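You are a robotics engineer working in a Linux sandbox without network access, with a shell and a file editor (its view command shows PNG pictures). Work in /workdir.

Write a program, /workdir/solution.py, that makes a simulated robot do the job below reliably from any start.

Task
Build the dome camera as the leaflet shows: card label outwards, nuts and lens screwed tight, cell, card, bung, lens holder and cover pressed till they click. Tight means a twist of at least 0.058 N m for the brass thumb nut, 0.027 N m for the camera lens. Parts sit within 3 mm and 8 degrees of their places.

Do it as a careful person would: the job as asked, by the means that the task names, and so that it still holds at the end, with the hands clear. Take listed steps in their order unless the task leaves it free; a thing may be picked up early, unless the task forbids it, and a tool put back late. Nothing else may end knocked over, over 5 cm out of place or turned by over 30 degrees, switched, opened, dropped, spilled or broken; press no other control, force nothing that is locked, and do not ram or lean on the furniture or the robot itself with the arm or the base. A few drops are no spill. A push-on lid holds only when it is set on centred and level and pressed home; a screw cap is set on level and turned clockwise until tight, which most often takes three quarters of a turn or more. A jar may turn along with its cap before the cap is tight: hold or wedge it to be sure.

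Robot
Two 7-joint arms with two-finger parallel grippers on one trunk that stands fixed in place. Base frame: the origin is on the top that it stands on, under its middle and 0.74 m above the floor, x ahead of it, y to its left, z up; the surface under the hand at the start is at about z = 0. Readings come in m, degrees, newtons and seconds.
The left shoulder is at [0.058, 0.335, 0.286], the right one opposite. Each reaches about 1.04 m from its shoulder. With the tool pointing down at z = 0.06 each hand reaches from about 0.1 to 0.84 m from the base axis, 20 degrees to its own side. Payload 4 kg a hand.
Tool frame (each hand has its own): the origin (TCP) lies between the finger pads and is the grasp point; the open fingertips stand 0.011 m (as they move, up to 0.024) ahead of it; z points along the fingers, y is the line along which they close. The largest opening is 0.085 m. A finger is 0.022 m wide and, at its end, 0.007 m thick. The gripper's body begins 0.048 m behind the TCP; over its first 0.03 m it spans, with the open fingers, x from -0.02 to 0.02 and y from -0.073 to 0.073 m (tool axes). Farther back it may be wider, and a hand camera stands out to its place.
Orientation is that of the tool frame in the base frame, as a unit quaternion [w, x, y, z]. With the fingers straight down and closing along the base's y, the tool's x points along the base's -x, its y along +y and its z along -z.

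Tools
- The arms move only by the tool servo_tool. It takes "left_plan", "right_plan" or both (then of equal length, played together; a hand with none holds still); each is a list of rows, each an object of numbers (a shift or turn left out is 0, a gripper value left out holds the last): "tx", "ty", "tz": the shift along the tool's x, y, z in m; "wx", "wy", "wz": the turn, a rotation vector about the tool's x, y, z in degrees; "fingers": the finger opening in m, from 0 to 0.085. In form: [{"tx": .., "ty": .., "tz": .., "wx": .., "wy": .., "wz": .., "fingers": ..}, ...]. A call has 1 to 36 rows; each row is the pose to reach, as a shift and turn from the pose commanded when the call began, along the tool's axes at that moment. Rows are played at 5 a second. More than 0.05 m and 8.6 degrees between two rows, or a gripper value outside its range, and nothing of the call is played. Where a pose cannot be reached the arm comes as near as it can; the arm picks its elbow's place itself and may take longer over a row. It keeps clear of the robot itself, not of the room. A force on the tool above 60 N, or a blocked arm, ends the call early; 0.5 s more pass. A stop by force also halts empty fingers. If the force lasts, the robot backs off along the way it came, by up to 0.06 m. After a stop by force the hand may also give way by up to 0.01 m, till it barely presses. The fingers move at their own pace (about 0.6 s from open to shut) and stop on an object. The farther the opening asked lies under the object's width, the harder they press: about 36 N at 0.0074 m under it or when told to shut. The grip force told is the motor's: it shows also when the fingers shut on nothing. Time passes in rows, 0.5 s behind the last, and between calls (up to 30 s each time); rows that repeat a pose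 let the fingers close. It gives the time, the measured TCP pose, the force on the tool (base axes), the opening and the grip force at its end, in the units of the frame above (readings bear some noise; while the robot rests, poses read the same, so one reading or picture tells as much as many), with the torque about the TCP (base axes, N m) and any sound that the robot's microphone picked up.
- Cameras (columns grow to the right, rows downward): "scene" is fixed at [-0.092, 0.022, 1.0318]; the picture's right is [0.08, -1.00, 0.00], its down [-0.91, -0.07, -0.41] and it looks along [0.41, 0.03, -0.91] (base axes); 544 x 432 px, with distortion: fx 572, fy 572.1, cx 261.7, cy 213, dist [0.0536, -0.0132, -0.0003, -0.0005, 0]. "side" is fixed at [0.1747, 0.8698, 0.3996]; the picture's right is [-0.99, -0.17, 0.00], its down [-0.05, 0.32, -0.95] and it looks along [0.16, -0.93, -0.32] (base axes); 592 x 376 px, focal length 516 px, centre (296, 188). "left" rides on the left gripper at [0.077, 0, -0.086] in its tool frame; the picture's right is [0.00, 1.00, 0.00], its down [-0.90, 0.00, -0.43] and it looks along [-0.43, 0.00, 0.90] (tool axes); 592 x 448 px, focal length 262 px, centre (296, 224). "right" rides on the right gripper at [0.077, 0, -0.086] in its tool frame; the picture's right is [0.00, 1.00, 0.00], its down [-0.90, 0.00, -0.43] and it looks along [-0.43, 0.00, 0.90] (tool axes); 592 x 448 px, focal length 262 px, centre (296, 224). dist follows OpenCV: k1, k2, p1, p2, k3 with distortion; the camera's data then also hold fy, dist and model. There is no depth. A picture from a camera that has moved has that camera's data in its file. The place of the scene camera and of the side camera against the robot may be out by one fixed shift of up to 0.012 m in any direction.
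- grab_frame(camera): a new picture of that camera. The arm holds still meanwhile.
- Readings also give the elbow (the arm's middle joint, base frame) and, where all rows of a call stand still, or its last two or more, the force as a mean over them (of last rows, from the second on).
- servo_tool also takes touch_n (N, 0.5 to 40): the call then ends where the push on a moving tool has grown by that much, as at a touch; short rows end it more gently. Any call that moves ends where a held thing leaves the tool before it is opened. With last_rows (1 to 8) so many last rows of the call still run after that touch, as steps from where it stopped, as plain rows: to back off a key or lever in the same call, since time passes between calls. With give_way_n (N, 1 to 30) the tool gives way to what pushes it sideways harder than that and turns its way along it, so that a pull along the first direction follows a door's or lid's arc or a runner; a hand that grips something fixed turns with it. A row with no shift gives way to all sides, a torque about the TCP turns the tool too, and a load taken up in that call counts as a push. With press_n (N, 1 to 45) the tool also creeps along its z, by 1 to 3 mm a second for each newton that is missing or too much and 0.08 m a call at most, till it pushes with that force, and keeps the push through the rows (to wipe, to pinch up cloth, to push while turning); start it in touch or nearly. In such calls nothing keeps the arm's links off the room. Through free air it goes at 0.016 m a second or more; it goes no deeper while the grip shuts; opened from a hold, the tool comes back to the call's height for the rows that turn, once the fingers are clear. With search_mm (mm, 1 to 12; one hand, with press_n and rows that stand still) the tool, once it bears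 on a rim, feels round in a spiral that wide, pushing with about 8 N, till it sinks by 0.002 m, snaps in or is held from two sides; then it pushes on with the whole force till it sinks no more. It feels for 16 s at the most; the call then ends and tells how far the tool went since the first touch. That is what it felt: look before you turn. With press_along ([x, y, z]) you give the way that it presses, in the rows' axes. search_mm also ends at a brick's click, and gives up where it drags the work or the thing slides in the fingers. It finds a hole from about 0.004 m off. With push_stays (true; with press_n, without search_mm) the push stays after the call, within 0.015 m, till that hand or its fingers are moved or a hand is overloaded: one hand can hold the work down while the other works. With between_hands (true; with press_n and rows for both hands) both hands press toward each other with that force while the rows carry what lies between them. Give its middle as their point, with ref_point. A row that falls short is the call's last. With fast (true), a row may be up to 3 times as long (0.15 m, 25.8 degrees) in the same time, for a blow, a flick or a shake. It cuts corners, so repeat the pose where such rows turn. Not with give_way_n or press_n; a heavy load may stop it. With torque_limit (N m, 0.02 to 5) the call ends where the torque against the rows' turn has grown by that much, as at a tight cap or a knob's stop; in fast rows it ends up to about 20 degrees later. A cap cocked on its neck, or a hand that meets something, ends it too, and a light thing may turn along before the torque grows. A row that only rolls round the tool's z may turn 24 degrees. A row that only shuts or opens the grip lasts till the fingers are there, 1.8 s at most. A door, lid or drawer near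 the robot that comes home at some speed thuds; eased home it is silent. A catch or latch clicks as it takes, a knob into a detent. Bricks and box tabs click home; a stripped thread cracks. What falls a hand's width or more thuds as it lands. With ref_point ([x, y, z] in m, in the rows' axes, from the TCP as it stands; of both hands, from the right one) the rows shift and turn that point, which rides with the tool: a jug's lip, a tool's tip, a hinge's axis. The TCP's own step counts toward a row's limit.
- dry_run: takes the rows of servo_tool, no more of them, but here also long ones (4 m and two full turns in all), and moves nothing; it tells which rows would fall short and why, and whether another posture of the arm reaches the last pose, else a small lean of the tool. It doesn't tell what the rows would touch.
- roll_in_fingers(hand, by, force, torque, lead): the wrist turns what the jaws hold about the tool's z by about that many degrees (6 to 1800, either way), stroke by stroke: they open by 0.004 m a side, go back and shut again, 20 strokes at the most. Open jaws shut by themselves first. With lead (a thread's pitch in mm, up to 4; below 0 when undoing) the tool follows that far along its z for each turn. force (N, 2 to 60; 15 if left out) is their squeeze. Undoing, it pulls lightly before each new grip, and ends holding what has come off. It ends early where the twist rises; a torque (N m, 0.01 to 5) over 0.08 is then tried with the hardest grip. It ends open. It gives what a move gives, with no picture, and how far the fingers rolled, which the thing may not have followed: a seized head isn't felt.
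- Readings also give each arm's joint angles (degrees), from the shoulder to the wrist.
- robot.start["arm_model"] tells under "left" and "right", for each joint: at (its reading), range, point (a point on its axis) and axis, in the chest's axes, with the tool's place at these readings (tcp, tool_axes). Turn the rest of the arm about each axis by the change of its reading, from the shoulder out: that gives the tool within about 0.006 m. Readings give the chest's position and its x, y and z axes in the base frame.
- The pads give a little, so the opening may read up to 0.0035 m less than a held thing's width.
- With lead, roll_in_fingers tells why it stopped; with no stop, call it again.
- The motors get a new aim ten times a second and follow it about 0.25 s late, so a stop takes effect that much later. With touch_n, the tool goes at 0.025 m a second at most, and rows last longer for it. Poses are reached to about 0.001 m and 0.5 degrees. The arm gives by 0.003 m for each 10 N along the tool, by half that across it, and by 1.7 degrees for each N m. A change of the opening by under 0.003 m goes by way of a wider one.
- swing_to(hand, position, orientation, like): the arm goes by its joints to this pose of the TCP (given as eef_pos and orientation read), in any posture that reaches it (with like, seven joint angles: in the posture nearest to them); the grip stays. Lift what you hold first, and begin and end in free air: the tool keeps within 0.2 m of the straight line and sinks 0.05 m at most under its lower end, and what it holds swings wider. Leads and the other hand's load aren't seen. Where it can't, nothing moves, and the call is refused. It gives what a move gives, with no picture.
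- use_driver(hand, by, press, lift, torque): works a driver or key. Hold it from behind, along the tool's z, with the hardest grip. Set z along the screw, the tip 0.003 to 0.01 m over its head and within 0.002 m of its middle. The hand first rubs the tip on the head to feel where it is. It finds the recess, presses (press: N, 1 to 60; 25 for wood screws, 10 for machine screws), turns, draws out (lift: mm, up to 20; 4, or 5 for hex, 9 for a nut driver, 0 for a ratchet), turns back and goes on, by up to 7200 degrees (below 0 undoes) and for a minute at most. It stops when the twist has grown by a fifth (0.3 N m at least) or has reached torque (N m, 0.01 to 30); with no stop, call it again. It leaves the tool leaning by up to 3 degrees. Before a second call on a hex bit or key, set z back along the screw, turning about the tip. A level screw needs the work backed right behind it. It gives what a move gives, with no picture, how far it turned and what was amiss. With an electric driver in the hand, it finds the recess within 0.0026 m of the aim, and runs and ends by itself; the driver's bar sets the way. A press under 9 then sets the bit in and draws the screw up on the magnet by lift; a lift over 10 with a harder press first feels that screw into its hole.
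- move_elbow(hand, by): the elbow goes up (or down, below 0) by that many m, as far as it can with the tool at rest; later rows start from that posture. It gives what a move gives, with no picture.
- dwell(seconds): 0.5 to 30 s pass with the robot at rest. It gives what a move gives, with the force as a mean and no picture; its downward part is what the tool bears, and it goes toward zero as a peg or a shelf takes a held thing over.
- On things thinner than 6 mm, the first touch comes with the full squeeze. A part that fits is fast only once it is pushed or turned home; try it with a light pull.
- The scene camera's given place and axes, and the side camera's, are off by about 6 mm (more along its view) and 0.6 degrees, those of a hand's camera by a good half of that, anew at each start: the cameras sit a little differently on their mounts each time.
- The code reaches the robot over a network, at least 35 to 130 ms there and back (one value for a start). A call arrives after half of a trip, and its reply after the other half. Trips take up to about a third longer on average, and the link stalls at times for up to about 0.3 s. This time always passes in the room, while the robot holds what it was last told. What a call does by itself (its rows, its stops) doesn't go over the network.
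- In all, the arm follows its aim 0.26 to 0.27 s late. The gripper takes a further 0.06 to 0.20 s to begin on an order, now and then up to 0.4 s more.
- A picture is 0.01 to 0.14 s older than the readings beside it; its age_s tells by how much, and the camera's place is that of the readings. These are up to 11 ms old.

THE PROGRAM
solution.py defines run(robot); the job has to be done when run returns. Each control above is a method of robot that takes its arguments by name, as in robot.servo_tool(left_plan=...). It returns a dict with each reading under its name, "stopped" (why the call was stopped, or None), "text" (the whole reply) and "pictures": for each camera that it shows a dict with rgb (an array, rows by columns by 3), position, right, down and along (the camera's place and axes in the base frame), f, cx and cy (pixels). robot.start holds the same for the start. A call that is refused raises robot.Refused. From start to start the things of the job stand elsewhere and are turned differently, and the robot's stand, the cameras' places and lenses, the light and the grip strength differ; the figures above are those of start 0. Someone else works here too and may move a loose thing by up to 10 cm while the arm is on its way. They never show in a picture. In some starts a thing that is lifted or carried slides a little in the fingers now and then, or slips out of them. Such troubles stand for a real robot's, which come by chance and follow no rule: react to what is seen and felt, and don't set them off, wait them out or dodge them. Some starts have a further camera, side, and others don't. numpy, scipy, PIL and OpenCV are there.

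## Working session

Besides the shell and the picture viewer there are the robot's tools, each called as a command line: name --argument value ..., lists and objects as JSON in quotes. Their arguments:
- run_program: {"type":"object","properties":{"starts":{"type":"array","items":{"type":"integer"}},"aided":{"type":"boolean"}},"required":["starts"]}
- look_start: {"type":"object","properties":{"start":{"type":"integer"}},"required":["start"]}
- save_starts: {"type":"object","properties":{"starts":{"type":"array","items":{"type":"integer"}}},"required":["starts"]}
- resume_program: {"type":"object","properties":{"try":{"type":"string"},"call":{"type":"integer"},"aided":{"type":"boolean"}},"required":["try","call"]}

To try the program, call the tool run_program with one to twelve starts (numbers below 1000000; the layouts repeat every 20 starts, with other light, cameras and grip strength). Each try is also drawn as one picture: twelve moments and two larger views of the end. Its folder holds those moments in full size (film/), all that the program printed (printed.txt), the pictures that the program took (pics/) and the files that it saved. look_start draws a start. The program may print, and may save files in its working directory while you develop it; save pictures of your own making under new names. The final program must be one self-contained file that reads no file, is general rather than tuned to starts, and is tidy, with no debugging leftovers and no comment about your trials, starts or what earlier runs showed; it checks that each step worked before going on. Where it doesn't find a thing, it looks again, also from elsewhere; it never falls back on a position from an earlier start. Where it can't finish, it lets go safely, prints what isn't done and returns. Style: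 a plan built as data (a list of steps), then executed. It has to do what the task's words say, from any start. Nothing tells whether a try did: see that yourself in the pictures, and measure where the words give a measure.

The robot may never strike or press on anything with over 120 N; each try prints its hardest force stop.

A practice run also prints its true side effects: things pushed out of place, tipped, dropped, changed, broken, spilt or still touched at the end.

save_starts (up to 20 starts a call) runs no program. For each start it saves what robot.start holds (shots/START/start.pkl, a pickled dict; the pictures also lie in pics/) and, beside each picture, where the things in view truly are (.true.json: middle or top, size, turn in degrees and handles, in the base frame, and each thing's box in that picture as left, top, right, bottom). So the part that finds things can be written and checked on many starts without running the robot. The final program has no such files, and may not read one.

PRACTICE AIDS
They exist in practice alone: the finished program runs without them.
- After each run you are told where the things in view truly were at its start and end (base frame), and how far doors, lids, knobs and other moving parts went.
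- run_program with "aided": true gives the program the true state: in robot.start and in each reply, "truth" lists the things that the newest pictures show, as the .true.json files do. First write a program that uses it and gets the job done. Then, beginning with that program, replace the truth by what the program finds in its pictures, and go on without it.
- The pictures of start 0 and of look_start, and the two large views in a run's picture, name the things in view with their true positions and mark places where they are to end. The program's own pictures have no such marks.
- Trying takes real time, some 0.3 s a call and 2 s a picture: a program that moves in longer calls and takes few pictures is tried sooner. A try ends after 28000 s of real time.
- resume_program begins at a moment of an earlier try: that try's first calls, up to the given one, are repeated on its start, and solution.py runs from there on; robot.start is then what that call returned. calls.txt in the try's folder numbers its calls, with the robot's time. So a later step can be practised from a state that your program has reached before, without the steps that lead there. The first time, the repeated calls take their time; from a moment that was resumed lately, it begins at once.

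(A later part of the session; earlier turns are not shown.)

```bash
cd /workdir && ./lg 019_start17 "^425 " 150 200 "PIC|dwell|# travel" 
```

```text
425 t895 servo r 4 p [280.6 19.6 102. ] yaw -60.0 tilt 0.3 F [0.4, 0.4, 0.3] Tz 0.01 op 85.3 g 0 
# identify 2 views: blue board [275.9 27.6 44.1] tilt 7 yaw -0.1 s 0.72 ERR [-0.1 0.6 0.1] true tilt 7 yaw -90 cpu 19.0
# seated no cpu 0.0
# choose right grasp [276.8 29. 57.2] yaw -91 tilt 7 goal [-50.1 118.8 10.2] yaw -90 tilt 0 STAGING cpu 0.8
428 t918 servo r 7 p [280.6 36. 116.3] yaw -90.5 tilt 7.2 F [-1.0, 0.8, 0.7] Tz 0.02 op 68.3 g 0 
429 t920 servo r 2 p [277.2 32.1 72. ] yaw -90.5 tilt 7.2 F [0.1, -0.2, -0.8] Tz -0.01 op 68.3 g 0 
# shift_of [-0.2 -0.3 0. ] score 0.66 ERR [-0.3 0.3 0.1] true tilt 7 yaw -90 cpu 0.1
432 t922 servo r 1 p [278.4 31.4 71.5] yaw -90.5 tilt 7.2 F [0.2, 0.2, 0.2] Tz 0.01 op 68.3 g 0 
433 t923 servo r 1 p [277.4 30.6 72.8] yaw -90.5 tilt 7.2 F [0.1, -0.4, 0.1] Tz 0.01 op 68.3 g 0 
434 t924 servo r 1 {'touch_n': 4} p [275.9 28.4 56.8] yaw -90.5 tilt 7.2 F [1.0, 0.0, -0.7] Tz 0.0 op 68.3 g 0 
435 t925 servo r 1 p [276.2 28.5 57.3] yaw -90.5 tilt 7.2 F [0.4, -0.1, 0.6] Tz 0.0 op 68.3 g 0 
436 t926 servo r 2 p [276.3 28.5 57.3] yaw -90.5 tilt 7.1 F [0.6, -0.4, -0.2] Tz 0.01 op 56.1 g 32 
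# take width 56.1 foot 38.7 cpu 0.4
437 t928 servo r 1 {'touch_n': 12} p [275.8 28.9 77.3] yaw -90.5 tilt 7.1 F [0.6, -0.8, 0.2] Tz 0.0 op 56.1 g 31 
438 t929 servo r 1 p [276.3 29.2 82.1] yaw -90.5 tilt 7.2 F [0.2, -0.6, -0.2] Tz 0.0 op 56.1 g 32 
439 t930 servo r 4 p [219.6 98.2 69.8] yaw -89.8 tilt 0.3 F [-0.9, -0.1, -0.2] Tz 0.01 op 56.1 g 32 
440 t931 servo r 1 p [220.6 99.3 49.5] yaw -89.8 tilt 0.0 F [-0.5, -0.3, 0.2] Tz -0.04 op 56.1 g 32 
441 t932 servo r 1 p [219.3 99. 49.6] yaw -89.8 tilt 0.2 F [-0.3, 0.9, 0.5] Tz -0.01 op 56.1 g 32 
442 t933 servo r 1 p [219.3 98.9 48.1] yaw -89.8 tilt 0.0 F [-1.1, -0.5, 0.2] Tz -0.01 op 56.1 g 32 
443 t934 servo r 1 p [220. 99.7 49.1] yaw -89.8 tilt 0.2 F [-0.1, 0.0, -0.3] Tz 0.04 op 56.1 g 32 
444 t937 servo r 12 {'touch_n': 3} p [220.7 99.9 28.1] yaw -89.8 tilt 0.0 F [1.2, 0.5, 0.7] Tz -0.03 op 56.1 g 31 S12: touch  S12: touch
# lower foot 9.3 latched True cpu 0.0
445 t938 servo r 6 {'press_n': 1, 'press_along': [-0.0, -0.0, 0.99]} p [220.7 99.9 28.2] yaw -89.8 tilt 0.0 F [0.2, 0.2, 1.5] Tz -0.02 op 56.1 g 32 
# press foot 9.4 latched True cpu 0.0
446 t940 servo r 2 p [220.7 99.9 28.1] yaw -89.8 tilt 0.0 F [0.6, 0.4, 0.1] Tz 0.03 op 63.7 g 0 
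447 t941 servo r 2 p [219.6 98.7 89.6] yaw -89.8 tilt 0.1 F [-0.3, -0.4, -0.2] Tz 0.01 op 63.7 g 0 
448 t942 servo r 4 p [219.8 93.9 73. ] yaw -90.3 tilt 0.2 F [-0.3, 0.2, 0.0] Tz -0.02 op 85.4 g 0 
451 t946 servo r 5 p [223. 94.2 125.1] yaw -67.8 tilt 0.4 F [0.6, -0.6, -0.1] Tz -0.01 op 85.4 g 0 
452 t947 servo r 5 p [226.3 97.3 125.2] yaw -30.5 tilt 0.3 F [0.1, -0.2, -0.6] Tz 0.01 op 85.4 g 0 
453 t949 servo r 6 p [227.6 99.5 72.2] yaw -0.5 tilt 0.2 F [-0.4, 0.5, 0.7] Tz 0.04 op 85.4 g 0 
# identify 2 views: blue board [220.7 100. 13.5] tilt 0 yaw 0.4 s 0.73 ERR [-0.3 -0. -0.5] true tilt 0 yaw -90 cpu 7.3
# seated no cpu 0.0
# choose right grasp [220.7 100. 28.5] yaw -90 tilt 0 goal [ 0. 0. 20.] yaw 0 tilt 0 cpu 0.2
456 t961 servo r 10 p [222.9 100.2 125.3] yaw -60.3 tilt 0.4 F [0.1, 0.2, -1.2] Tz 0.01 op 68.3 g 0 
457 t962 servo r 5 p [218.7 99.9 88.2] yaw -89.9 tilt 0.3 F [0.6, 0.7, -0.1] Tz -0.03 op 68.3 g 0 
458 t963 servo r 2 p [220.7 100.3 41.9] yaw -89.8 tilt 0.3 F [0.8, 0.4, -0.5] Tz 0.02 op 68.3 g 0 
# shift_of [-0. -0.3 0. ] score 0.70 ERR [-0.3 -0.3 -0.5] true tilt 0 yaw -90 cpu 0.1
461 t966 servo r 1 p [220.9 100.1 42.2] yaw -89.8 tilt 0.4 F [-0.2, -0.7, -0.3] Tz 0.04 op 68.3 g 0 
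462 t967 servo r 1 {'touch_n': 4} p [220.9 99.4 29.7] yaw -89.8 tilt 0.4 F [-0.2, 0.2, -0.4] Tz 0.02 op 68.3 g 0 
463 t968 servo r 1 p [221. 99.3 29.9] yaw -89.8 tilt 0.4 F [-0.6, -0.6, -0.3] Tz 0.0 op 68.3 g 0 
464 t968 servo r 1 p [220.1 100. 28.8] yaw -89.8 tilt 0.4 F [0.0, -0.7, -0.3] Tz -0.02 op 68.3 g 0 
465 t969 servo r 1 p [220. 99.7 27.7] yaw -89.8 tilt 0.3 F [0.4, 0.4, -0.4] Tz -0.01 op 68.3 g 0 
466 t970 servo r 1 p [221.5 100. 28.9] yaw -89.8 tilt 0.4 F [-0.4, -0.1, 0.5] Tz 0.01 op 68.3 g 0 
467 t971 servo r 2 p [221.5 100.2 27.7] yaw -89.8 tilt 0.4 F [1.4, -0.2, 0.9] Tz 0.02 op 60.5 g 0 
468 t973 servo r 4 {'touch_n': 1.5} p [221.7 100. 27.2] yaw -89.8 tilt 0.3 F [-0.5, -0.8, 0.3] Tz 0.0 op 60.5 g 0 S4: touch  S4: touch
469 t975 servo r 2 p [220. 102.2 33.9] yaw -89.9 tilt 0.6 F [-2.0, -0.5, 12.7] Tz 0.03 op 14.0 g 32 
# TROUBLE in take : it is not between the fingers
# RECOVER
470 t977 servo r 2 p [220. 101.7 34.3] yaw -90.0 tilt 0.4 F [0.4, 0.4, -0.8] Tz 0.0 op 16.8 g 0 
471 t978 servo r 2 p [220.3 101.2 87.6] yaw -89.8 tilt 0.6 F [-0.6, 0.3, 0.2] Tz -0.02 op 16.8 g 0 
# search missing []
# cpu 0.0
# recover done cpu 0.0
472 t980 servo r 4 p [220.6 91. 71.5] yaw -90.0 tilt 0.5 F [0.4, -0.8, -0.1] Tz -0.01 op 85.2 g 0 
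475 t983 servo r 5 p [224.6 93.3 125.6] yaw -67.6 tilt 0.7 F [-0.5, 0.3, 0.4] Tz 0.0 op 85.2 g 0 
476 t985 servo r 5 p [226.9 96.2 124.5] yaw -30.1 tilt 0.5 F [-0.8, 0.6, 0.3] Tz -0.01 op 85.2 g 0 
477 t986 servo r 6 p [228.5 99.3 71.8] yaw -0.2 tilt 0.5 F [0.9, -0.6, -0.7] Tz 0.02 op 85.2 g 0 
# identify 2 views: blue board [219.9 99.6 13.5] tilt 0 yaw 0.2 s 0.71 ERR [-0.1 -0.4 -0.5] true tilt 0 yaw -90 cpu 6.1
# seated no cpu 0.0
# choose right grasp [219.9 99.6 28.5] yaw 90 tilt 0 goal [ 0. 0. 20.] yaw 0 tilt 0 cpu 0.2
480 t997 servo r 10 p [227.4 99. 124.9] yaw -61.8 tilt 0.3 F [0.2, 0.1, 0.7] Tz -0.01 op 68.4 g 0 
481 t1000 servo r 10 p [224.6 98.5 124.7] yaw -138.9 tilt 0.5 F [-0.4, 0.0, 0.5] Tz 0.03 op 68.4 g 0 
482 t1002 servo r 10 p [222.4 98.8 124.7] yaw 144.3 tilt 0.6 F [0.3, 0.7, -0.5] Tz 0.03 op 68.4 g 0 
483 t1005 servo r 8 p [220.7 98.4 88.4] yaw 90.2 tilt 0.5 F [0.1, -0.8, 0.0] Tz -0.01 op 68.4 g 0 
484 t1006 servo r 2 p [220.4 97.4 41.6] yaw 90.3 tilt 0.6 F [1.0, -0.3, 0.4] Tz 0.0 op 68.4 g 0 
# shift_of [0.2 0.6 0. ] score 0.60 ERR [ 0.1 0.3 -0.5] true tilt 0 yaw -90 cpu 0.1
487 t1008 servo r 1 p [221.3 98.4 41.7] yaw 90.3 tilt 0.5 F [0.1, -0.1, -0.1] Tz -0.01 op 68.4 g 0 
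488 t1009 servo r 1 p [219.6 99.8 41.6] yaw 90.3 tilt 0.1 F [-0.3, -0.1, 1.1] Tz 0.01 op 68.4 g 0 
489 t1010 servo r 1 p [220.3 100.5 41.8] yaw 90.3 tilt 0.1 F [0.8, -0.3, -0.2] Tz 0.03 op 68.4 g 0 
490 t1011 servo r 1 {'touch_n': 4} p [220.1 100.6 28.3] yaw 90.3 tilt 0.1 F [0.2, -0.9, -0.6] Tz -0.06 op 68.4 g 0 
491 t1012 servo r 1 p [220.1 100.4 28.1] yaw 90.3 tilt 0.1 F [0.0, 0.2, -0.8] Tz -0.01 op 68.4 g 0 
492 t1013 servo r 2 p [220.1 100.5 28.2] yaw 90.3 tilt 0.1 F [-0.3, 0.4, 0.7] Tz 0.0 op 60.2 g 0 
493 t1014 servo r 4 {'touch_n': 1.5} p [220. 100.9 27.1] yaw 90.3 tilt 0.1 F [-0.5, 0.6, 0.0] Tz -0.01 op 60.2 g 0 S4: touch  S4: touch
494 t1016 servo r 2 p [220.4 102.9 34.1] yaw 90.3 tilt 0.3 F [-0.6, -0.3, 13.7] Tz -0.03 op 13.9 g 32 
# TROUBLE in take : it is not between the fingers
# RECOVER
495 t1018 servo r 2 p [220.3 102.7 34.2] yaw 90.4 tilt 0.2 F [-0.8, 0.2, -0.1] Tz -0.01 op 16.6 g 0 
496 t1019 servo r 2 p [220.6 100.5 87.7] yaw 90.4 tilt 0.3 F [0.2, 0.1, 0.2] Tz 0.04 op 16.6 g 0 
# search missing []
# cpu 0.0
# recover done cpu 0.0
497 t1022 servo r 11 p [213. 104.2 72. ] yaw 149.7 tilt 0.2 F [1.0, -0.1, 0.2] Tz -0.01 op 85.5 g 0 
500 t1026 servo r 12 p [215.3 94.5 124.6] yaw -135.3 tilt 0.5 F [0.4, 0.3, 0.9] Tz -0.03 op 85.5 g 0 
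501 t1028 servo r 4 p [215.8 92.6 70.7] yaw -120.4 tilt 0.6 F [-0.5, -0.5, -0.9] Tz 0.01 op 85.5 g 0 
# identify 2 views: blue board [219.9 99.7 13.5] tilt 0 yaw 0.3 s 0.00 ERR [-0.1 -0.3 -0.5] true tilt 0 yaw -90 cpu 6.0
504 t1036 servo r 4 p [238.8 84.5 143. ] yaw -112.0 tilt 0.6 F [-0.3, -0.4, -0.2] Tz -0.01 op 85.5 g 0 
# scout 1 cpu 0.2
507 t1069 servo r 4 p [215.3 94.1 79.3] yaw -120.2 tilt 0.4 F [0.1, -0.3, 0.6] Tz 0.01 op 85.5 g 0 
510 t1073 servo r 10 p [223.4 96.8 124.4] yaw -59.8 tilt 0.3 F [-0.4, 0.0, -0.5] Tz 0.01 op 85.5 g 0 
511 t1075 servo r 6 p [227. 98.1 78.7] yaw -30.3 tilt 0.4 F [0.0, -0.8, 0.2] Tz 0.01 op 85.5 g 0 
# identify 2 views: blue board [218.4 100.9 20.6] tilt 15 yaw 2.0 s 0.32 ERR [-1.6 0.9 6.6] true tilt 0 yaw -90 cpu 6.1
514 t1086 servo r 14 p [221.4 102.8 124.4] yaw -123.6 tilt 0.4 F [-0.8, -0.1, -0.2] Tz -0.04 op 85.5 g 0 
515 t1089 servo r 10 p [216. 105.9 124.1] yaw 158.4 tilt 0.3 F [-0.8, 0.1, -0.1] Tz 0.0 op 85.5 g 0 
516 t1091 servo r 7 p [212.8 108. 79.9] yaw 119.8 tilt 0.5 F [0.9, -0.1, -0.2] Tz 0.01 op 85.5 g 0 
519 t1095 servo r 9 p [226.4 102.5 123.9] yaw 166.5 tilt 15.6 F [-0.2, -0.5, 0.8] Tz 0.0 op 85.5 g 0 
520 t1096 servo r 4 p [230. 98.2 77.4] yaw 179.7 tilt 19.9 F [0.2, -0.2, 0.1] Tz 0.02 op 85.5 g 0 
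# identify 4 views: blue board [221.4 100. 20.6] tilt 15 yaw -0.6 s 0.21 ERR [ 1.4 -0. 6.6] true tilt 0 yaw -90 cpu 12.8
523 t1112 servo r 5 p [185.8 57.7 142.6] yaw 174.7 tilt 0.2 F [0.2, 0.3, 0.2] Tz -0.03 op 85.5 g 0 
526 t1115 servo r 4 p [325.9 58. 143.4] yaw 174.8 tilt 0.5 F [0.1, 0.3, 0.1] Tz 0.0 op 85.5 g 0 
529 t1118 servo r 4 p [186.1 137.7 142.5] yaw 174.7 tilt 0.5 F [0.4, -0.4, -0.2] Tz 0.02 op 85.5 g 0 
# scout 3 cpu 0.6
532 t1151 servo r 4 p [211.9 99.5 78. ] yaw 179.9 tilt 0.5 F [-0.8, 0.8, 0.9] Tz 0.02 op 85.5 g 0 
535 t1155 servo r 12 p [219.8 92.4 124.7] yaw -105.0 tilt 0.5 F [-0.7, 0.0, 0.3] Tz -0.01 op 85.5 g 0 
536 t1157 servo r 4 p [219.6 91.5 77.9] yaw -90.2 tilt 0.6 F [-0.2, -0.1, 0.1] Tz -0.01 op 85.5 g 0 
# identify 2 views: blue board [221.2 100.3 16.6] tilt 12 yaw 0.1 s 0.45 ERR [1.2 0.3 2.6] true tilt 0 yaw -90 cpu 6.8
539 t1167 servo r 4 p [224.9 85.7 142.4] yaw -78.2 tilt 0.4 F [0.2, 0.0, 0.0] Tz 0.02 op 85.5 g 0 
542 t1171 servo r 13 p [ 386.8 -335.8 145.8] yaw -78.2 tilt 0.2 F [0.1, -0.8, 0.2] Tz -0.01 op 85.5 g 0 
543 t1172 servo r 2 p [ 361.2 -394. 146. ] yaw -78.2 tilt 0.2 F [-0.5, 0.3, -0.3] Tz 0.01 op 85.5 g 0 
546 t1176 servo r 7 p [ 293.6 -157.6 144.7] yaw -78.2 tilt 0.4 F [-0.9, 0.2, -0.6] Tz 0.02 op 85.5 g 0 
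549 t1180 servo r 8 p [ 340.6 -346.1 419.3] yaw -139.9 tilt 0.4 F [-0.1, 0.0, 0.5] Tz 0.0 op 85.5 g 0 
550 t1181 servo r 3 p [ 322.8 -416.3 523.5] yaw -162.8 tilt 0.5 F [-0.5, -0.9, -0.8] Tz 0.03 op 85.5 g 0 
551 t1184 servo l 13 p [363.1 325. 141.9] yaw -77.8 tilt 0.3 F [0.5, 0.4, 0.1] Tz -0.02 op 85.1 g 0 
554 t1189 servo l 10 p [374.3 194.1 142.2] yaw -155.5 tilt 0.2 F [-0.1, -0.1, -0.3] Tz 0.01 op 85.1 g 0 
555 t1192 servo l 10 p [324. 54.9 142.6] yaw 127.5 tilt 0.1 F [0.0, 0.1, 0.7] Tz -0.03 op 85.1 g 0 
556 t1193 servo l 5 p [275.3 -8.5 143.3] yaw 88.9 tilt 0.3 F [0.3, 0.1, -0.7] Tz -0.02 op 85.1 g 0 
557 t1195 servo l 6 p [195. -72.5 142.9] yaw 42.8 tilt 0.1 F [-0.2, -0.2, 0.7] Tz 0.0 op 85.1 g 0 
558 t1196 servo l 4 p [ 132.7 -103.5 143.3] yaw 11.9 tilt 0.1 F [-0.8, -0.6, 0.4] Tz -0.01 op 85.1 g 0 
561 t1200 servo l 1 p [ 133.1 -104.6 180. ] yaw 11.9 tilt 0.2 F [-0.7, -0.6, 0.0] Tz -0.01 op 85.1 g 0 
562 t1204 swing l 0 p [337.4 371.9 520.6] yaw 139.1 tilt 0.0 F [-0.3, 0.0, 0.4] Tz -0.01 op 85.1 g 0 
564 t1210 swing l 0 p [134. 134.5 180.4] yaw 11.9 tilt 0.2 F [-0.2, 0.1, -0.3] Tz -0.01 op 85.1 g 0 
566 t1212 servo l 1 p [133.5 135.1 142.3] yaw 11.9 tilt 0.2 F [0.2, -0.1, 0.2] Tz 0.03 op 85.1 g 0 
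569 t1216 servo l 13 p [238.1 196.5 141.9] yaw 112.6 tilt 0.4 F [0.2, -0.1, 0.1] Tz -0.03 op 85.1 g 0 
570 t1220 servo l 12 p [293.9 301.7 141.8] yaw -155.2 tilt 0.4 F [0.5, -0.5, -0.2] Tz 0.04 op 85.1 g 0 
571 t1221 servo l 5 p [300.1 354.9 141.2] yaw -116.2 tilt 0.4 F [0.3, -0.2, 0.0] Tz 0.0 op 85.1 g 0 
572 t1223 servo l 5 p [294.6 406.3 141.2] yaw -78.1 tilt 0.1 F [0.4, -0.2, 0.9] Tz 0.02 op 85.1 g 0 
575 t1227 servo l 6 p [372.8 199.1 200.5] yaw -78.1 tilt 0.0 F [0.2, 1.1, 0.8] Tz 0.01 op 85.1 g 0 
576 t1232 swing l 0 p [337.2 371.2 520.1] yaw -108.7 tilt 0.0 F [0.1, 0.4, -1.1] Tz 0.01 op 85.1 g 0 
578 t1234 servo l 1 p [337.4 371.1 519.9] yaw -109.1 tilt 0.1 F [0.8, -0.3, -0.1] Tz 0.03 op 85.1 g 0 
579 t1236 servo r 10 p [ 394.6 -333.7 139.4] yaw -167.9 tilt 0.5 F [0.3, 0.5, 0.3] Tz -0.02 op 85.5 g 0 
582 t1241 servo r 12 p [463.4 65.8 143.8] yaw -168.0 tilt 0.4 F [0.7, 0.3, -0.5] Tz -0.02 op 85.5 g 0 
585 t1249 servo r 20 p [ 233.9 -445.7 141.5] yaw 102.0 tilt 0.2 F [0.1, -0.1, -0.1] Tz 0.01 op 85.5 g 0 
588 t1253 servo r 6 p [ 372.3 -286. 142.5] yaw 102.0 tilt 0.5 F [0.3, -0.4, 0.3] Tz 0.02 op 85.5 g 0 
591 t1256 servo r 2 p [ 443.2 -286. 142. ] yaw 102.1 tilt 0.5 F [0.4, 0.6, -0.1] Tz 0.01 op 85.5 g 0 
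594 t1263 servo r 12 p [391.6 125.4 142.8] yaw 146.8 tilt 0.5 F [0.2, -0.7, -0.1] Tz 0.0 op 85.5 g 0 
597 t1268 servo r 12 p [ 38.5 -115.6 144.1] yaw 147.2 tilt 0.3 F [-0.3, -0.3, -0.1] Tz 0.02 op 85.5 g 0 
600 t1274 servo r 12 p [ 392.1 -276.3 142.3] yaw 147.1 tilt 0.4 F [0.4, 0.3, -0.1] Tz -0.01 op 85.5 g 0 
603 t1280 servo r 11 p [ 343. -351.3 158.2] yaw -137.7 tilt 0.1 F [0.7, 0.1, -0.2] Tz -0.03 op 85.5 g 0 
604 t1282 servo r 5 p [ 312.3 -380.4 148.2] yaw -100.3 tilt 0.3 F [-0.4, 0.5, 0.2] Tz 0.02 op 85.5 g 0 
605 t1283 servo r 3 p [ 294.1 -394.5 141.9] yaw -77.9 tilt 0.2 F [-0.6, 0.9, 0.6] Tz 0.02 op 85.5 g 0 
608 t1291 servo r 23 p [133.5 213.8 142.8] yaw 12.1 tilt 0.5 F [0.7, -0.5, 0.3] Tz 0.02 op 85.5 g 0 
611 t1295 servo r 6 p [201.1 212.7 143.6] yaw -34.3 tilt 0.6 F [0.7, -0.7, -0.2] Tz 0.01 op 85.5 g 0 
612 t1298 servo r 12 p [338. 183.6 142.3] yaw -127.7 tilt 0.6 F [0.2, 0.3, -0.5] Tz -0.01 op 85.5 g 0 
613 t1301 servo r 11 p [460.3 124.8 141.2] yaw 147.0 tilt 0.5 F [-0.2, 0.5, -0.5] Tz 0.0 op 85.5 g 0 
616 t1307 servo r 14 p [286.7 291.1 140.9] yaw -108.0 tilt 0.1 F [0.3, -1.1, -0.1] Tz 0.02 op 85.5 g 0 
617 t1309 servo r 4 p [223.5 326.9 144. ] yaw -78.2 tilt 0.3 F [-0.3, -0.5, -0.3] Tz -0.01 op 85.5 g 0 
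# scout 19 cpu 16.6
620 t1343 servo r 8 p [216.9 90.8 78.8] yaw -89.8 tilt 0.2 F [0.0, -0.2, 0.5] Tz -0.02 op 85.5 g 0 
623 t1346 servo r 7 p [220.9 95.8 125.7] yaw -52.5 tilt 0.1 F [-0.5, -0.5, -0.1] Tz -0.01 op 85.5 g 0 
624 t1348 servo r 5 p [223.3 99.7 126.1] yaw -14.8 tilt 0.3 F [-0.6, 0.1, 0.1] Tz -0.02 op 85.5 g 0 
625 t1349 servo r 4 p [223.9 101.4 80.1] yaw -0.0 tilt 0.4 F [-0.1, 0.3, -0.2] Tz 0.06 op 85.5 g 0 
```

```bash
cd /workdir && ./lg 019_start12 "STEP 3" 120 200 "PIC|dwell|# travel" | grep -vE "op 85" 
```

```text
# === STEP 3 card call 240 t 417.7
# identify 2 views: card [254.2 230.1 24.3] tilt 0 yaw 2.9 s 0.69 ERR [-0.8 0.1 0.3] true tilt 0 yaw -90 cpu 0.1
# seated no cpu 0.0
# choose right grasp [254.2 230.1 52.6] yaw -87 tilt 0 goal [-46.6 0. 16. ] yaw 0 tilt 0 cpu 0.1
248 t431 servo r 12 p [252.8 230.1 124.3] yaw -94.9 tilt 0.2 F [-0.5, 0.4, 0.1] Tz 0.04 op 13.5 g 0 
249 t432 servo r 2 p [253.6 229.9 112.1] yaw -87.1 tilt 0.3 F [0.5, -0.2, 0.1] Tz 0.0 op 13.5 g 0 
250 t433 servo r 1 p [254.4 231.3 70.3] yaw -87.2 tilt 0.4 F [1.5, 0.9, -0.7] Tz 0.01 op 13.5 g 0 
251 t434 servo r 1 p [254.4 231.2 70.5] yaw -87.2 tilt 0.3 F [0.2, -0.5, 0.3] Tz 0.04 op 13.5 g 0 
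252 t434 servo r 1 p [253.8 230.1 70.4] yaw -87.2 tilt 0.3 F [0.1, 0.3, 0.3] Tz 0.04 op 13.5 g 0 
253 t436 servo r 1 {'touch_n': 4} p [253.7 229.9 51.6] yaw -87.2 tilt 0.4 F [-0.3, 0.3, 0.9] Tz 0.0 op 13.5 g 0 
254 t437 servo r 1 p [253.7 230. 52.1] yaw -87.2 tilt 0.3 F [-0.4, -0.4, -0.7] Tz 0.01 op 13.5 g 0 
255 t438 servo r 2 p [254.5 230. 51.9] yaw -87.6 tilt 0.2 F [0.9, -0.1, -0.5] Tz -0.22 op 2.5 g 30 
# take width 2.5 foot 8.3 cpu 0.2
256 t439 servo r 1 {'touch_n': 12} p [252.4 229.2 52.5] yaw -87.7 tilt 0.6 F [-2.4, -2.2, -0.3] Tz -0.15 op 1.7 g 30 S1: touch  S1: touch
# TROUBLE in lift : it is stuck
# RECOVER
257 t440 servo r 2 {'touch_n': 12} p [252.6 228.7 54.2] yaw -87.6 tilt 0.3 F [-2.9, -2.8, 0.8] Tz -0.19 op 1.7 g 30 S1: touch  S1: touch
# TROUBLE in lift : it is stuck
258 t441 servo r 1 {'touch_n': 3} p [252.7 229.1 54.4] yaw -87.7 tilt 0.5 F [-2.6, -2.7, -0.6] Tz -0.16 op 1.7 g 30 S1: touch  S1: touch
259 t443 servo r 6 {'press_n': 1, 'press_along': [0.00, 0.00, 0.99]} p [252.7 229.3 54. ] yaw -87.6 tilt 0.4 F [-2.8, -2.9, 0.2] Tz -0.19 op 1.7 g 29 
# press foot 10.4 latched False cpu 0.0
260 t446 servo r 2 p [253.1 229.7 54.3] yaw -87.6 tilt 0.3 F [0.7, 0.1, -0.3] Tz -0.03 op 6.0 g 0 
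261 t447 servo r 2 p [254.6 230.9 112.6] yaw -87.1 tilt 0.3 F [-1.1, 0.1, 0.4] Tz 0.01 op 6.0 g 0 
# search missing []
# cpu 0.0
# recover done cpu 0.1
# identify 2 views: card [251.4 228. 24.3] tilt 5 yaw 3.0 s 0.68 ERR [-0.6 -1. 0.3] true tilt 0 yaw -90 cpu 0.1
# seated no cpu 0.0
# choose right grasp [252. 230.5 52.5] yaw 93 tilt 5 goal [-46.6 0. 16. ] yaw 0 tilt 0 cpu 0.1
269 t458 servo r 13 p [253.7 235.9 124.1] yaw 93.5 tilt 4.9 F [0.4, 0.1, 1.0] Tz -0.01 op 14.2 g 0 
270 t459 servo r 1 p [253.7 235.3 111.9] yaw 93.4 tilt 4.9 F [0.1, 0.2, 0.4] Tz 0.01 op 14.2 g 0 
271 t460 servo r 1 p [252.7 232.7 70.3] yaw 93.4 tilt 4.7 F [0.0, -0.6, 0.9] Tz -0.01 op 14.2 g 0 
272 t461 servo r 1 p [252.8 231.9 69.5] yaw 93.4 tilt 4.9 F [-0.1, 0.1, -0.1] Tz -0.02 op 14.2 g 0 
273 t462 servo r 1 {'touch_n': 4} p [253.1 230.9 51.9] yaw 93.4 tilt 4.9 F [0.2, -0.4, 0.4] Tz 0.0 op 14.2 g 0 
274 t463 servo r 1 p [254.1 230.4 51.6] yaw 93.4 tilt 4.9 F [0.5, 0.0, 0.0] Tz 0.0 op 14.2 g 0 
275 t464 servo r 1 p [253.2 230.7 51.5] yaw 92.9 tilt 4.9 F [0.2, 0.1, -0.7] Tz -0.03 op 14.2 g 0 
276 t465 servo r 1 p [252.1 230. 52.8] yaw 92.9 tilt 4.9 F [-0.1, 0.0, 0.2] Tz 0.02 op 14.2 g 0 
277 t466 servo r 2 p [251.3 230.5 52.7] yaw 92.5 tilt 4.7 F [0.8, 0.5, -0.2] Tz -0.19 op 2.0 g 30 
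# take width 2.0 foot 8.4 cpu 0.3
278 t467 servo r 1 {'touch_n': 12} p [249.2 229. 56.8] yaw 92.7 tilt 5.1 F [-2.1, -3.7, 3.0] Tz -0.17 op 2.0 g 30 S1: touch  S1: touch
# TROUBLE in lift : it is stuck
# RECOVER
279 t468 servo r 2 {'touch_n': 12} p [249.8 229.9 57.9] yaw 92.4 tilt 5.4 F [-2.7, -2.6, -3.5] Tz -0.13 op 2.0 g 30 S1: touch  S1: touch
# TROUBLE in lift : it is stuck
280 t469 servo r 1 {'touch_n': 3} p [250. 230.3 58. ] yaw 92.4 tilt 5.4 F [-2.6, -1.7, -0.9] Tz -0.12 op 2.0 g 30 S1: touch  S1: touch
281 t471 servo r 6 {'press_n': 1, 'press_along': [-0.08, -0.03, 0.99]} p [249.8 230.1 57.8] yaw 92.6 tilt 4.9 F [-2.4, -2.7, 0.6] Tz -0.18 op 2.0 g 30 
# press foot 13.5 latched False cpu 0.0
282 t473 servo r 2 p [249.2 230.4 58.2] yaw 92.4 tilt 4.8 F [-0.1, 0.6, -0.1] Tz 0.03 op 6.5 g 0 
283 t474 servo r 2 p [252.3 235. 116.5] yaw 92.9 tilt 4.9 F [0.1, -0.3, -0.7] Tz -0.02 op 6.5 g 0 
# search missing []
# cpu 0.0
# recover done cpu 0.0
# identify 2 views: card [249.5 227.4 29.4] tilt 5 yaw 5.8 s 0.36 ERR [ 1.5 -0.6 5.4] true tilt 0 yaw -90 cpu 0.1
# seated no cpu 0.0
# choose right grasp [249.8 229.8 57.6] yaw -84 tilt 5 goal [-46.6 0. 16. ] yaw 0 tilt 0 cpu 0.3
291 t486 servo r 7 p [252.6 235.7 115.4] yaw -84.3 tilt 5.0 F [-0.8, 0.3, -0.8] Tz 0.0 op 14.6 g 0 
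292 t487 servo r 1 p [251.5 229.4 73. ] yaw -84.3 tilt 5.1 F [0.0, 0.5, 0.6] Tz 0.0 op 14.6 g 0 
293 t488 servo r 1 p [251.4 229.7 73.6] yaw -84.3 tilt 5.0 F [-0.4, -0.7, -0.4] Tz 0.01 op 14.6 g 0 
294 t489 servo r 1 p [250.7 230.9 74.8] yaw -84.1 tilt 5.0 F [-0.2, -0.4, -0.5] Tz -0.04 op 14.6 g 0 
295 t490 servo r 1 p [250. 232.1 76. ] yaw -84.1 tilt 5.0 F [0.6, 0.0, 0.1] Tz 0.01 op 14.6 g 0 
296 t491 servo r 1 p [251. 231.9 74.7] yaw -84.3 tilt 5.0 F [-0.5, 0.0, 0.6] Tz 0.05 op 14.6 g 0 
297 t492 servo r 1 {'touch_n': 4} p [249.1 230.2 56.3] yaw -84.1 tilt 5.0 F [-0.7, 0.2, -0.6] Tz 0.01 op 14.6 g 0 
298 t493 servo r 1 p [249.1 230.5 57.3] yaw -84.1 tilt 5.0 F [-0.2, -0.3, -0.6] Tz 0.0 op 14.6 g 0 
299 t494 servo r 1 p [250.3 230.1 57.3] yaw -84.3 tilt 5.0 F [-0.4, 0.2, 0.0] Tz -0.01 op 14.6 g 0 
300 t495 servo r 2 p [249.3 229.9 57. ] yaw -85.3 tilt 5.1 F [-1.6, -0.6, -0.4] Tz -0.59 op 2.4 g 30 
# take width 2.4 foot 13.5 cpu 0.2
301 t496 servo r 1 {'touch_n': 12} p [249.2 229.9 57.4] yaw -85.7 tilt 5.1 F [-1.1, -1.0, 0.2] Tz -0.5 op 2.4 g 30 S1: touch  S1: touch
# TROUBLE in lift : it is stuck
# RECOVER
302 t497 servo r 2 {'touch_n': 12} p [249.2 230.1 57.7] yaw -85.6 tilt 5.3 F [-0.9, -0.6, -0.1] Tz -0.55 op 2.4 g 30 S1: touch  S1: touch
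# TROUBLE in lift : it is stuck
303 t498 servo r 1 {'touch_n': 3} p [249.2 230.2 57.5] yaw -85.6 tilt 5.3 F [-1.6, -0.5, 0.9] Tz -0.53 op 2.4 g 30 S1: touch  S1: touch
304 t500 servo r 6 {'press_n': 1, 'press_along': [0.08, 0.02, 0.99]} p [249.3 230.3 57.4] yaw -85.1 tilt 5.3 F [-2.2, 0.3, -0.1] Tz -0.63 op 2.7 g 30 
# press foot 13.9 latched False cpu 0.0
305 t501 servo r 2 p [249.8 230.5 57.5] yaw -84.3 tilt 5.1 F [0.0, -0.1, -1.0] Tz 0.01 op 6.0 g 0 
306 t502 servo r 2 p [250.2 236.4 117.5] yaw -84.3 tilt 5.1 F [0.8, -0.3, 0.8] Tz -0.03 op 6.0 g 0 
# search missing []
# cpu 0.0
# recover done cpu 0.1
# identify 2 views: card [248.1 227. 29.8] tilt 5 yaw 2.3 s 0.31 ERR [ 0.1 -1. 5.8] true tilt 0 yaw -89 cpu 0.2
# identify 4 views: card [248.3 227.2 29.8] tilt 5 yaw 2.7 s 0.28 ERR [ 0.3 -0.8 5.8] true tilt 0 yaw -89 cpu 0.1
# seated no cpu 0.0
# choose right grasp [248.8 229.8 58.1] yaw 93 tilt 5 goal [-46.6 0. 16. ] yaw 0 tilt 0 cpu 0.2
322 t528 servo r 12 p [253.8 235.3 125. ] yaw 130.1 tilt 2.9 F [1.3, -0.4, -0.3] Tz 0.0 op 13.6 g 0 
323 t530 servo r 6 p [249.9 234.8 118.5] yaw 93.6 tilt 4.8 F [-0.2, -0.1, 0.1] Tz -0.01 op 13.6 g 0 
324 t530 servo r 1 p [249.2 231.2 77.9] yaw 93.7 tilt 4.9 F [0.4, -0.1, 0.3] Tz 0.02 op 13.6 g 0 
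325 t531 servo r 1 p [248.9 230.7 77.4] yaw 93.6 tilt 4.9 F [0.0, 0.9, 0.0] Tz -0.02 op 13.6 g 0 
326 t532 servo r 1 p [249.2 230.8 75.5] yaw 92.8 tilt 5.0 F [-0.3, -0.1, 0.6] Tz 0.01 op 13.6 g 0 
327 t533 servo r 1 {'touch_n': 4} p [247.8 228.5 58. ] yaw 92.9 tilt 4.9 F [0.6, 0.0, -0.1] Tz 0.01 op 13.6 g 0 
328 t534 servo r 1 p [248.3 228.5 58. ] yaw 92.8 tilt 4.9 F [0.9, -0.7, 0.1] Tz 0.01 op 13.6 g 0 
329 t535 servo r 1 p [248.6 230.3 57.1] yaw 92.8 tilt 4.9 F [0.8, -0.3, -0.3] Tz 0.01 op 13.6 g 0 
330 t536 servo r 1 p [249.9 229.9 58.3] yaw 92.8 tilt 4.9 F [-0.6, 0.0, 0.3] Tz 0.03 op 13.6 g 0 
331 t536 servo r 1 p [248.7 230.6 58.3] yaw 92.8 tilt 4.9 F [-0.2, 0.1, 0.3] Tz 0.0 op 13.6 g 0 
332 t538 servo r 2 p [248.9 230.6 58.3] yaw 92.5 tilt 5.0 F [0.6, -0.1, 0.6] Tz -0.16 op 1.9 g 29 
# take width 1.9 foot 13.9 cpu 0.3
333 t539 servo r 1 {'touch_n': 12} p [248.2 229.9 59.5] yaw 92.4 tilt 5.0 F [0.0, -1.2, 1.0] Tz -0.11 op 1.9 g 30 S1: touch  S1: touch
# TROUBLE in lift : it is stuck
# RECOVER
334 t540 servo r 2 {'touch_n': 12} p [248. 229.7 62.1] yaw 92.5 tilt 5.3 F [-2.7, -2.3, -0.1] Tz -0.16 op 1.9 g 30 S1: touch  S1: touch
# TROUBLE in lift : it is stuck
335 t541 servo r 1 {'touch_n': 3} p [248. 230.1 61.9] yaw 92.4 tilt 5.2 F [-1.0, -0.2, -0.3] Tz -0.11 op 1.9 g 30 S1: touch  S1: touch
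336 t543 servo r 6 {'press_n': 1, 'press_along': [-0.08, -0.02, 0.99]} p [248.4 230.4 61.6] yaw 92.5 tilt 5.2 F [-2.3, 1.0, 0.4] Tz -0.19 op 1.9 g 30 
# press foot 17.2 latched False cpu 0.0
337 t544 servo r 2 p [248.6 230.3 61.6] yaw 93.0 tilt 5.2 F [0.8, -0.3, 0.5] Tz 0.02 op 6.4 g 0 
```

```bash
cd /workdir && for r in runs/019_start*; do b=$(basename $r); echo "== $b"; ./lg $b "STEP 3" 60 170 "PIC|dwell|# travel" | awk '/identify/&&!i{print;i=1} /# take/&&!t{print prev; getline; print; t=1} {prev=$0}'; done
```

```text
== 019_start10
# identify 2 views: card [205.5 229.5 24.3] tilt 0 yaw -0.3 s 0.55 ERR [ 0.5 -0.5 0.3] true tilt 0 yaw -90 cpu 0.1
291 t510 servo r 2 p [205.4 228.9 53. ] yaw -90.3 tilt 0.0 F [0.2, -0.7, 0.2] Tz 0.02 op 2.1 g 37 
292 t511 servo r 1 {'touch_n': 12} p [207.3 228.3 73.9] yaw -90.3 tilt 0.0 F [-0.3, -1.3, -0.2] Tz 0.01 op 2.1 g 38 
== 019_start12
# identify 2 views: card [254.2 230.1 24.3] tilt 0 yaw 2.9 s 0.69 ERR [-0.8 0.1 0.3] true tilt 0 yaw -90 cpu 0.1
255 t438 servo r 2 p [254.5 230. 51.9] yaw -87.6 tilt 0.2 F [0.9, -0.1, -0.5] Tz -0.22 op 2.5 g 30 
256 t439 servo r 1 {'touch_n': 12} p [252.4 229.2 52.5] yaw -87.7 tilt 0.6 F [-2.4, -2.2, -0.3] Tz -0.15 op 1.7 g 30 S1: touch  S1: touch
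== 019_start13
# identify 2 views: card [255.2 380.2 24.3] tilt 0 yaw 0.0 s 0.72 ERR [0.2 0.2 0.3] true tilt 0 yaw -90 cpu 0.1
313 t544 servo r 2 p [255.4 375.9 53.1] yaw -90.2 tilt 9.9 F [-2.3, -0.3, 0.5] Tz 0.02 op 2.1 g 28 
314 t546 servo r 1 {'touch_n': 12} p [255.4 376.7 74.3] yaw -90.3 tilt 9.9 F [0.5, 0.0, 0.2] Tz 0.03 op 2.1 g 28 
== 019_start15
# identify 2 views: card [253. 180.5 24.3] tilt 0 yaw 0.4 s 0.63 ERR [0. 0.5 0.3] true tilt 0 yaw -90 cpu 0.1
250 t471 servo r 2 p [253. 180.4 52.8] yaw -89.7 tilt 0.1 F [0.4, 0.4, -0.9] Tz 0.01 op 1.9 g 35 
251 t472 servo r 1 {'touch_n': 12} p [252.9 180.2 74.2] yaw -89.6 tilt 0.3 F [0.2, 0.2, 0.1] Tz -0.02 op 1.9 g 36 
== 019_start16
# identify 2 views: card [252.9 79.8 24.3] tilt 0 yaw -0.2 s 0.61 ERR [-0.1 -0.2 0.3] true tilt 0 yaw -90 cpu 0.1
345 t652 servo l 2 p [252.9 80.3 53.6] yaw 89.9 tilt 0.1 F [-0.1, 0.2, 0.5] Tz 0.03 op 2.2 g 38 
346 t653 servo l 1 {'touch_n': 12} p [252.9 78.9 73.5] yaw 89.9 tilt 0.1 F [-0.2, 0.4, -0.4] Tz 0.01 op 2.2 g 38 
== 019_start17
# identify 2 views: card [204.8 230. 24.3] tilt 0 yaw 0.0 s 0.57 ERR [-0.2 0. 0.3] true tilt 0 yaw -90 cpu 0.1
314 t614 servo r 2 p [204.9 230.3 53. ] yaw -90.2 tilt 0.2 F [0.8, -1.0, 2.7] Tz 0.0 op 2.0 g 26 
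315 t616 servo r 1 {'touch_n': 12} p [204.6 230.8 72.3] yaw -90.1 tilt 0.5 F [0.4, 0.6, 0.1] Tz 0.01 op 2.0 g 26 
== 019_start18
# identify 2 views: card [203. 130. 24.3] tilt 0 yaw 0.0 s 0.73 ERR [ 0. -0. 0.3] true tilt 0 yaw -90 cpu 0.1
260 t480 servo r 2 p [202.7 129.8 52.7] yaw -90.3 tilt 0.2 F [1.1, -0.6, 0.1] Tz 0.03 op 2.0 g 23 
261 t482 servo r 1 {'touch_n': 12} p [202.3 130. 72.1] yaw -90.3 tilt 0.1 F [0.3, -0.5, -1.1] Tz 0.01 op 2.0 g 22 
== 019_start19
# identify 2 views: card [255.1 229.9 24.3] tilt 0 yaw 0.0 s 0.58 ERR [ 0.1 -0.1 0.3] true tilt 0 yaw -90 cpu 0.2
273 t519 servo r 2 p [254.8 230.2 52.6] yaw -90.0 tilt 0.2 F [0.6, -0.7, 0.1] Tz -0.05 op 2.2 g 21 
274 t521 servo r 1 {'touch_n': 12} p [254.9 230.3 71.6] yaw -90.0 tilt 0.2 F [-0.6, -0.6, 0.1] Tz -0.01 op 2.2 g 22 
== 019_start3
# identify 2 views: card [205.7 129.8 24.3] tilt 0 yaw 0.2 s 0.54 ERR [-0.3 -0.2 -0.7] true tilt 0 yaw -90 cpu 0.1
274 t481 servo r 2 p [206.1 129.5 52.1] yaw -89.8 tilt 0.0 F [0.1, -0.2, -0.6] Tz 0.0 op 2.0 g 25 
275 t482 servo r 1 {'touch_n': 12} p [206. 129.5 71.5] yaw -89.8 tilt 0.0 F [0.6, 0.6, -0.5] Tz -0.02 op 2.0 g 24 
== 019_start5
# identify 2 views: card [254.2 280. 24.3] tilt 0 yaw 0.3 s 0.70 ERR [-0.8 -0. 0.3] true tilt 0 yaw -90 cpu 0.2
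310 t521 servo r 2 p [254.7 280.1 52.4] yaw -89.5 tilt 0.3 F [-0.1, 0.4, 0.0] Tz 0.01 op 2.1 g 16 
311 t523 servo r 1 {'touch_n': 12} p [254.3 279.7 72.7] yaw -89.4 tilt 0.3 F [-0.5, 0.8, -0.2] Tz -0.02 op 2.1 g 16 
== 019_start6
# identify 2 views: card [202.7 130.4 24.3] tilt 0 yaw 2.1 s 0.71 ERR [-0.3 0.4 0.3] true tilt 0 yaw -90 cpu 0.1
289 t517 servo r 2 p [202.9 131.6 53. ] yaw -88.1 tilt 0.3 F [0.9, 0.9, 0.4] Tz -0.13 op 2.1 g 32 
290 t519 servo r 1 {'touch_n': 12} p [202.4 131.5 57.8] yaw -88.4 tilt 0.3 F [0.1, -0.3, 3.1] Tz -0.04 op 2.1 g 31 S1: touch  S1: touch
== 019_start7
# identify 2 views: card [254.9 229.8 24.3] tilt 0 yaw 0.4 s 0.52 ERR [-0.1 -0.2 0.3] true tilt 0 yaw -90 cpu 0.1
231 t382 servo r 2 p [255. 230.1 52.2] yaw -89.5 tilt 0.3 F [-0.4, 0.1, -0.1] Tz -0.01 op 1.8 g 26 
232 t383 servo r 1 {'touch_n': 12} p [255.4 230.6 71.6] yaw -89.5 tilt 0.3 F [0.4, 0.8, -0.2] Tz 0.02 op 1.8 g 26 
```

```bash
cd /workdir && ./lg 019_start6 "STEP 3" 90 190 "PIC|dwell|# travel" | grep -vE "op 85|op 1[34]\.[0-9] g 0 $" | head -60
```

```text
# === STEP 3 card call 272 t 496.5
# identify 2 views: card [202.7 130.4 24.3] tilt 0 yaw 2.1 s 0.71 ERR [-0.3 0.4 0.3] true tilt 0 yaw -90 cpu 0.1
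# seated no cpu 0.0
# choose right grasp [202.7 130.4 52.6] yaw -88 tilt 0 goal [-46.6 0. 16. ] yaw 0 tilt 0 cpu 0.1
289 t517 servo r 2 p [202.9 131.6 53. ] yaw -88.1 tilt 0.3 F [0.9, 0.9, 0.4] Tz -0.13 op 2.1 g 32 
# take width 2.1 foot 8.3 cpu 0.2
290 t519 servo r 1 {'touch_n': 12} p [202.4 131.5 57.8] yaw -88.4 tilt 0.3 F [0.1, -0.3, 3.1] Tz -0.04 op 2.1 g 31 S1: touch  S1: touch
# TROUBLE in lift : it is stuck
# RECOVER
291 t520 servo r 2 {'touch_n': 12} p [201.8 131.2 64.4] yaw -87.8 tilt 0.3 F [-0.6, 0.1, 2.1] Tz 0.01 op 2.1 g 31 S1: touch  S1: touch
# TROUBLE in lift : it is stuck
292 t521 servo r 1 {'touch_n': 3} p [201.9 131.3 64.2] yaw -88.1 tilt 0.3 F [0.7, 0.2, 0.6] Tz -0.07 op 2.1 g 32 S1: touch  S1: touch
293 t523 servo r 6 {'press_n': 1, 'press_along': [-0.00, 0.00, 0.99]} p [201.9 131.3 64.4] yaw -87.9 tilt 0.1 F [0.0, 0.3, 0.4] Tz -0.08 op 2.1 g 32 
# press foot 19.7 latched False cpu 0.0
294 t524 servo r 2 p [201.9 131.3 64.3] yaw -87.9 tilt 0.1 F [-0.8, 1.0, 0.8] Tz -0.01 op 6.4 g 0 
295 t525 servo r 2 p [202.2 131.2 124.4] yaw -87.9 tilt 0.1 F [0.1, 1.1, 0.2] Tz 0.0 op 6.4 g 0 
# search missing []
# cpu 0.0
# recover done cpu 0.1
# identify 2 views: card [202.2 129.8 35.7] tilt 0 yaw -1.0 s 0.39 ERR [ 0.2 -0.2 11.7] true tilt 0 yaw -90 cpu 0.1
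# seated no cpu 0.0
# choose right grasp [202.2 129.8 64. ] yaw 89 tilt 0 goal [-46.6 0. 16. ] yaw 0 tilt 0 cpu 0.1
313 t550 servo r 2 p [202.5 129.2 64. ] yaw 88.9 tilt 0.3 F [-0.1, 0.3, 0.5] Tz 0.01 op 0.0 g 31 
# TROUBLE in take : it is not between the fingers
# RECOVER
314 t552 servo r 2 p [202.5 129.2 64. ] yaw 88.9 tilt 0.3 F [0.6, -0.3, 1.1] Tz 0.01 op 1.9 g 0 
315 t552 servo r 2 p [201.8 129.2 125.5] yaw 88.9 tilt 0.3 F [0.3, -0.4, -0.6] Tz 0.04 op 1.9 g 0 
# search missing []
# cpu 0.0
# recover done cpu 0.0
# identify 2 views: card [202.2 129.8 35.7] tilt 0 yaw -1.0 s 0.25 ERR [ 0.2 -0.2 11.7] true tilt 0 yaw -90 cpu 0.1
# identify 4 views: card [201.8 129.9 24. ] tilt 0 yaw -0.5 s 0.57 ERR [-0.2 -0.1 0. ] true tilt 0 yaw -90 cpu 4.9
# seated no cpu 0.0
# choose right grasp [201.8 129.9 52.3] yaw -90 tilt 0 goal [-46.6 0. 16. ] yaw 0 tilt 0 cpu 0.2
340 t598 servo r 2 p [202. 129.4 52.4] yaw -90.6 tilt 0.2 F [0.0, 0.6, 1.2] Tz 0.02 op 1.9 g 31 
# take width 1.9 foot 8.0 cpu 0.3
341 t599 servo r 1 {'touch_n': 12} p [202.7 129.8 72. ] yaw -90.6 tilt 0.3 F [0.5, -0.8, -1.0] Tz -0.03 op 1.9 g 32 
342 t600 servo r 1 p [202.8 129.5 94.9] yaw -90.6 tilt 0.3 F [0.7, 0.0, 0.5] Tz -0.02 op 1.9 g 32 
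343 t603 servo r 11 p [ 223.4 -121.3 98.5] yaw -90.2 tilt 0.2 F [1.1, 0.3, 0.2] Tz 0.02 op 1.9 g 32 
# follow_base [ 267.3 -119.9 0. ] yaw 0.87 score 0.55 cpu 0.7
346 t605 servo r 1 p [ 220.9 -121.3 78.9] yaw -89.1 tilt 0.3 F [0.1, 0.3, 0.5] Tz -0.04 op 1.9 g 31 
347 t606 servo r 1 p [ 220.9 -121.2 78.4] yaw -89.2 tilt 0.3 F [0.1, -0.2, -0.2] Tz -0.01 op 1.9 g 31 
348 t608 servo r 11 {'touch_n': 3} p [ 221.3 -121.3 68.1] yaw -89.0 tilt 0.2 F [-0.6, 1.4, 0.1] Tz -0.02 op 1.9 g 32 S7: touch  S7: touch
# lower foot 23.7 latched False cpu 0.0
349 t610 servo r 6 {'press_n': 6, 'press_along': [2.40e-05, -0.00, 0.99]} p [ 221.2 -121.1 65. ] yaw -89.0 tilt 0.1 F [-1.4, 1.1, 4.1] Tz 0.02 op 1.9 g 32 
# press foot 20.6 latched False cpu 0.0
350 t613 servo r 5 {'press_n': 6, 'press_along': [0.00, -0.00, 0.99], 'search_mm': 3} p [ 221. -120.9 59.9] yaw -89.4 tilt 0.4 F [-0.8, -1.2, 0.5] Tz -0.03 op 1.9 g 32 S5: sank {'went': [-0.
# press foot 15.5 latched True cpu 0.0
351 t615 servo r 6 {'press_n': 1, 'press_along': [0.00, -0.00, 0.99]} p [ 220.9 -120.9 59.9] yaw -89.4 tilt 0.4 F [0.6, 0.1, 1.9] Tz -0.02 op 1.9 g 31 
```

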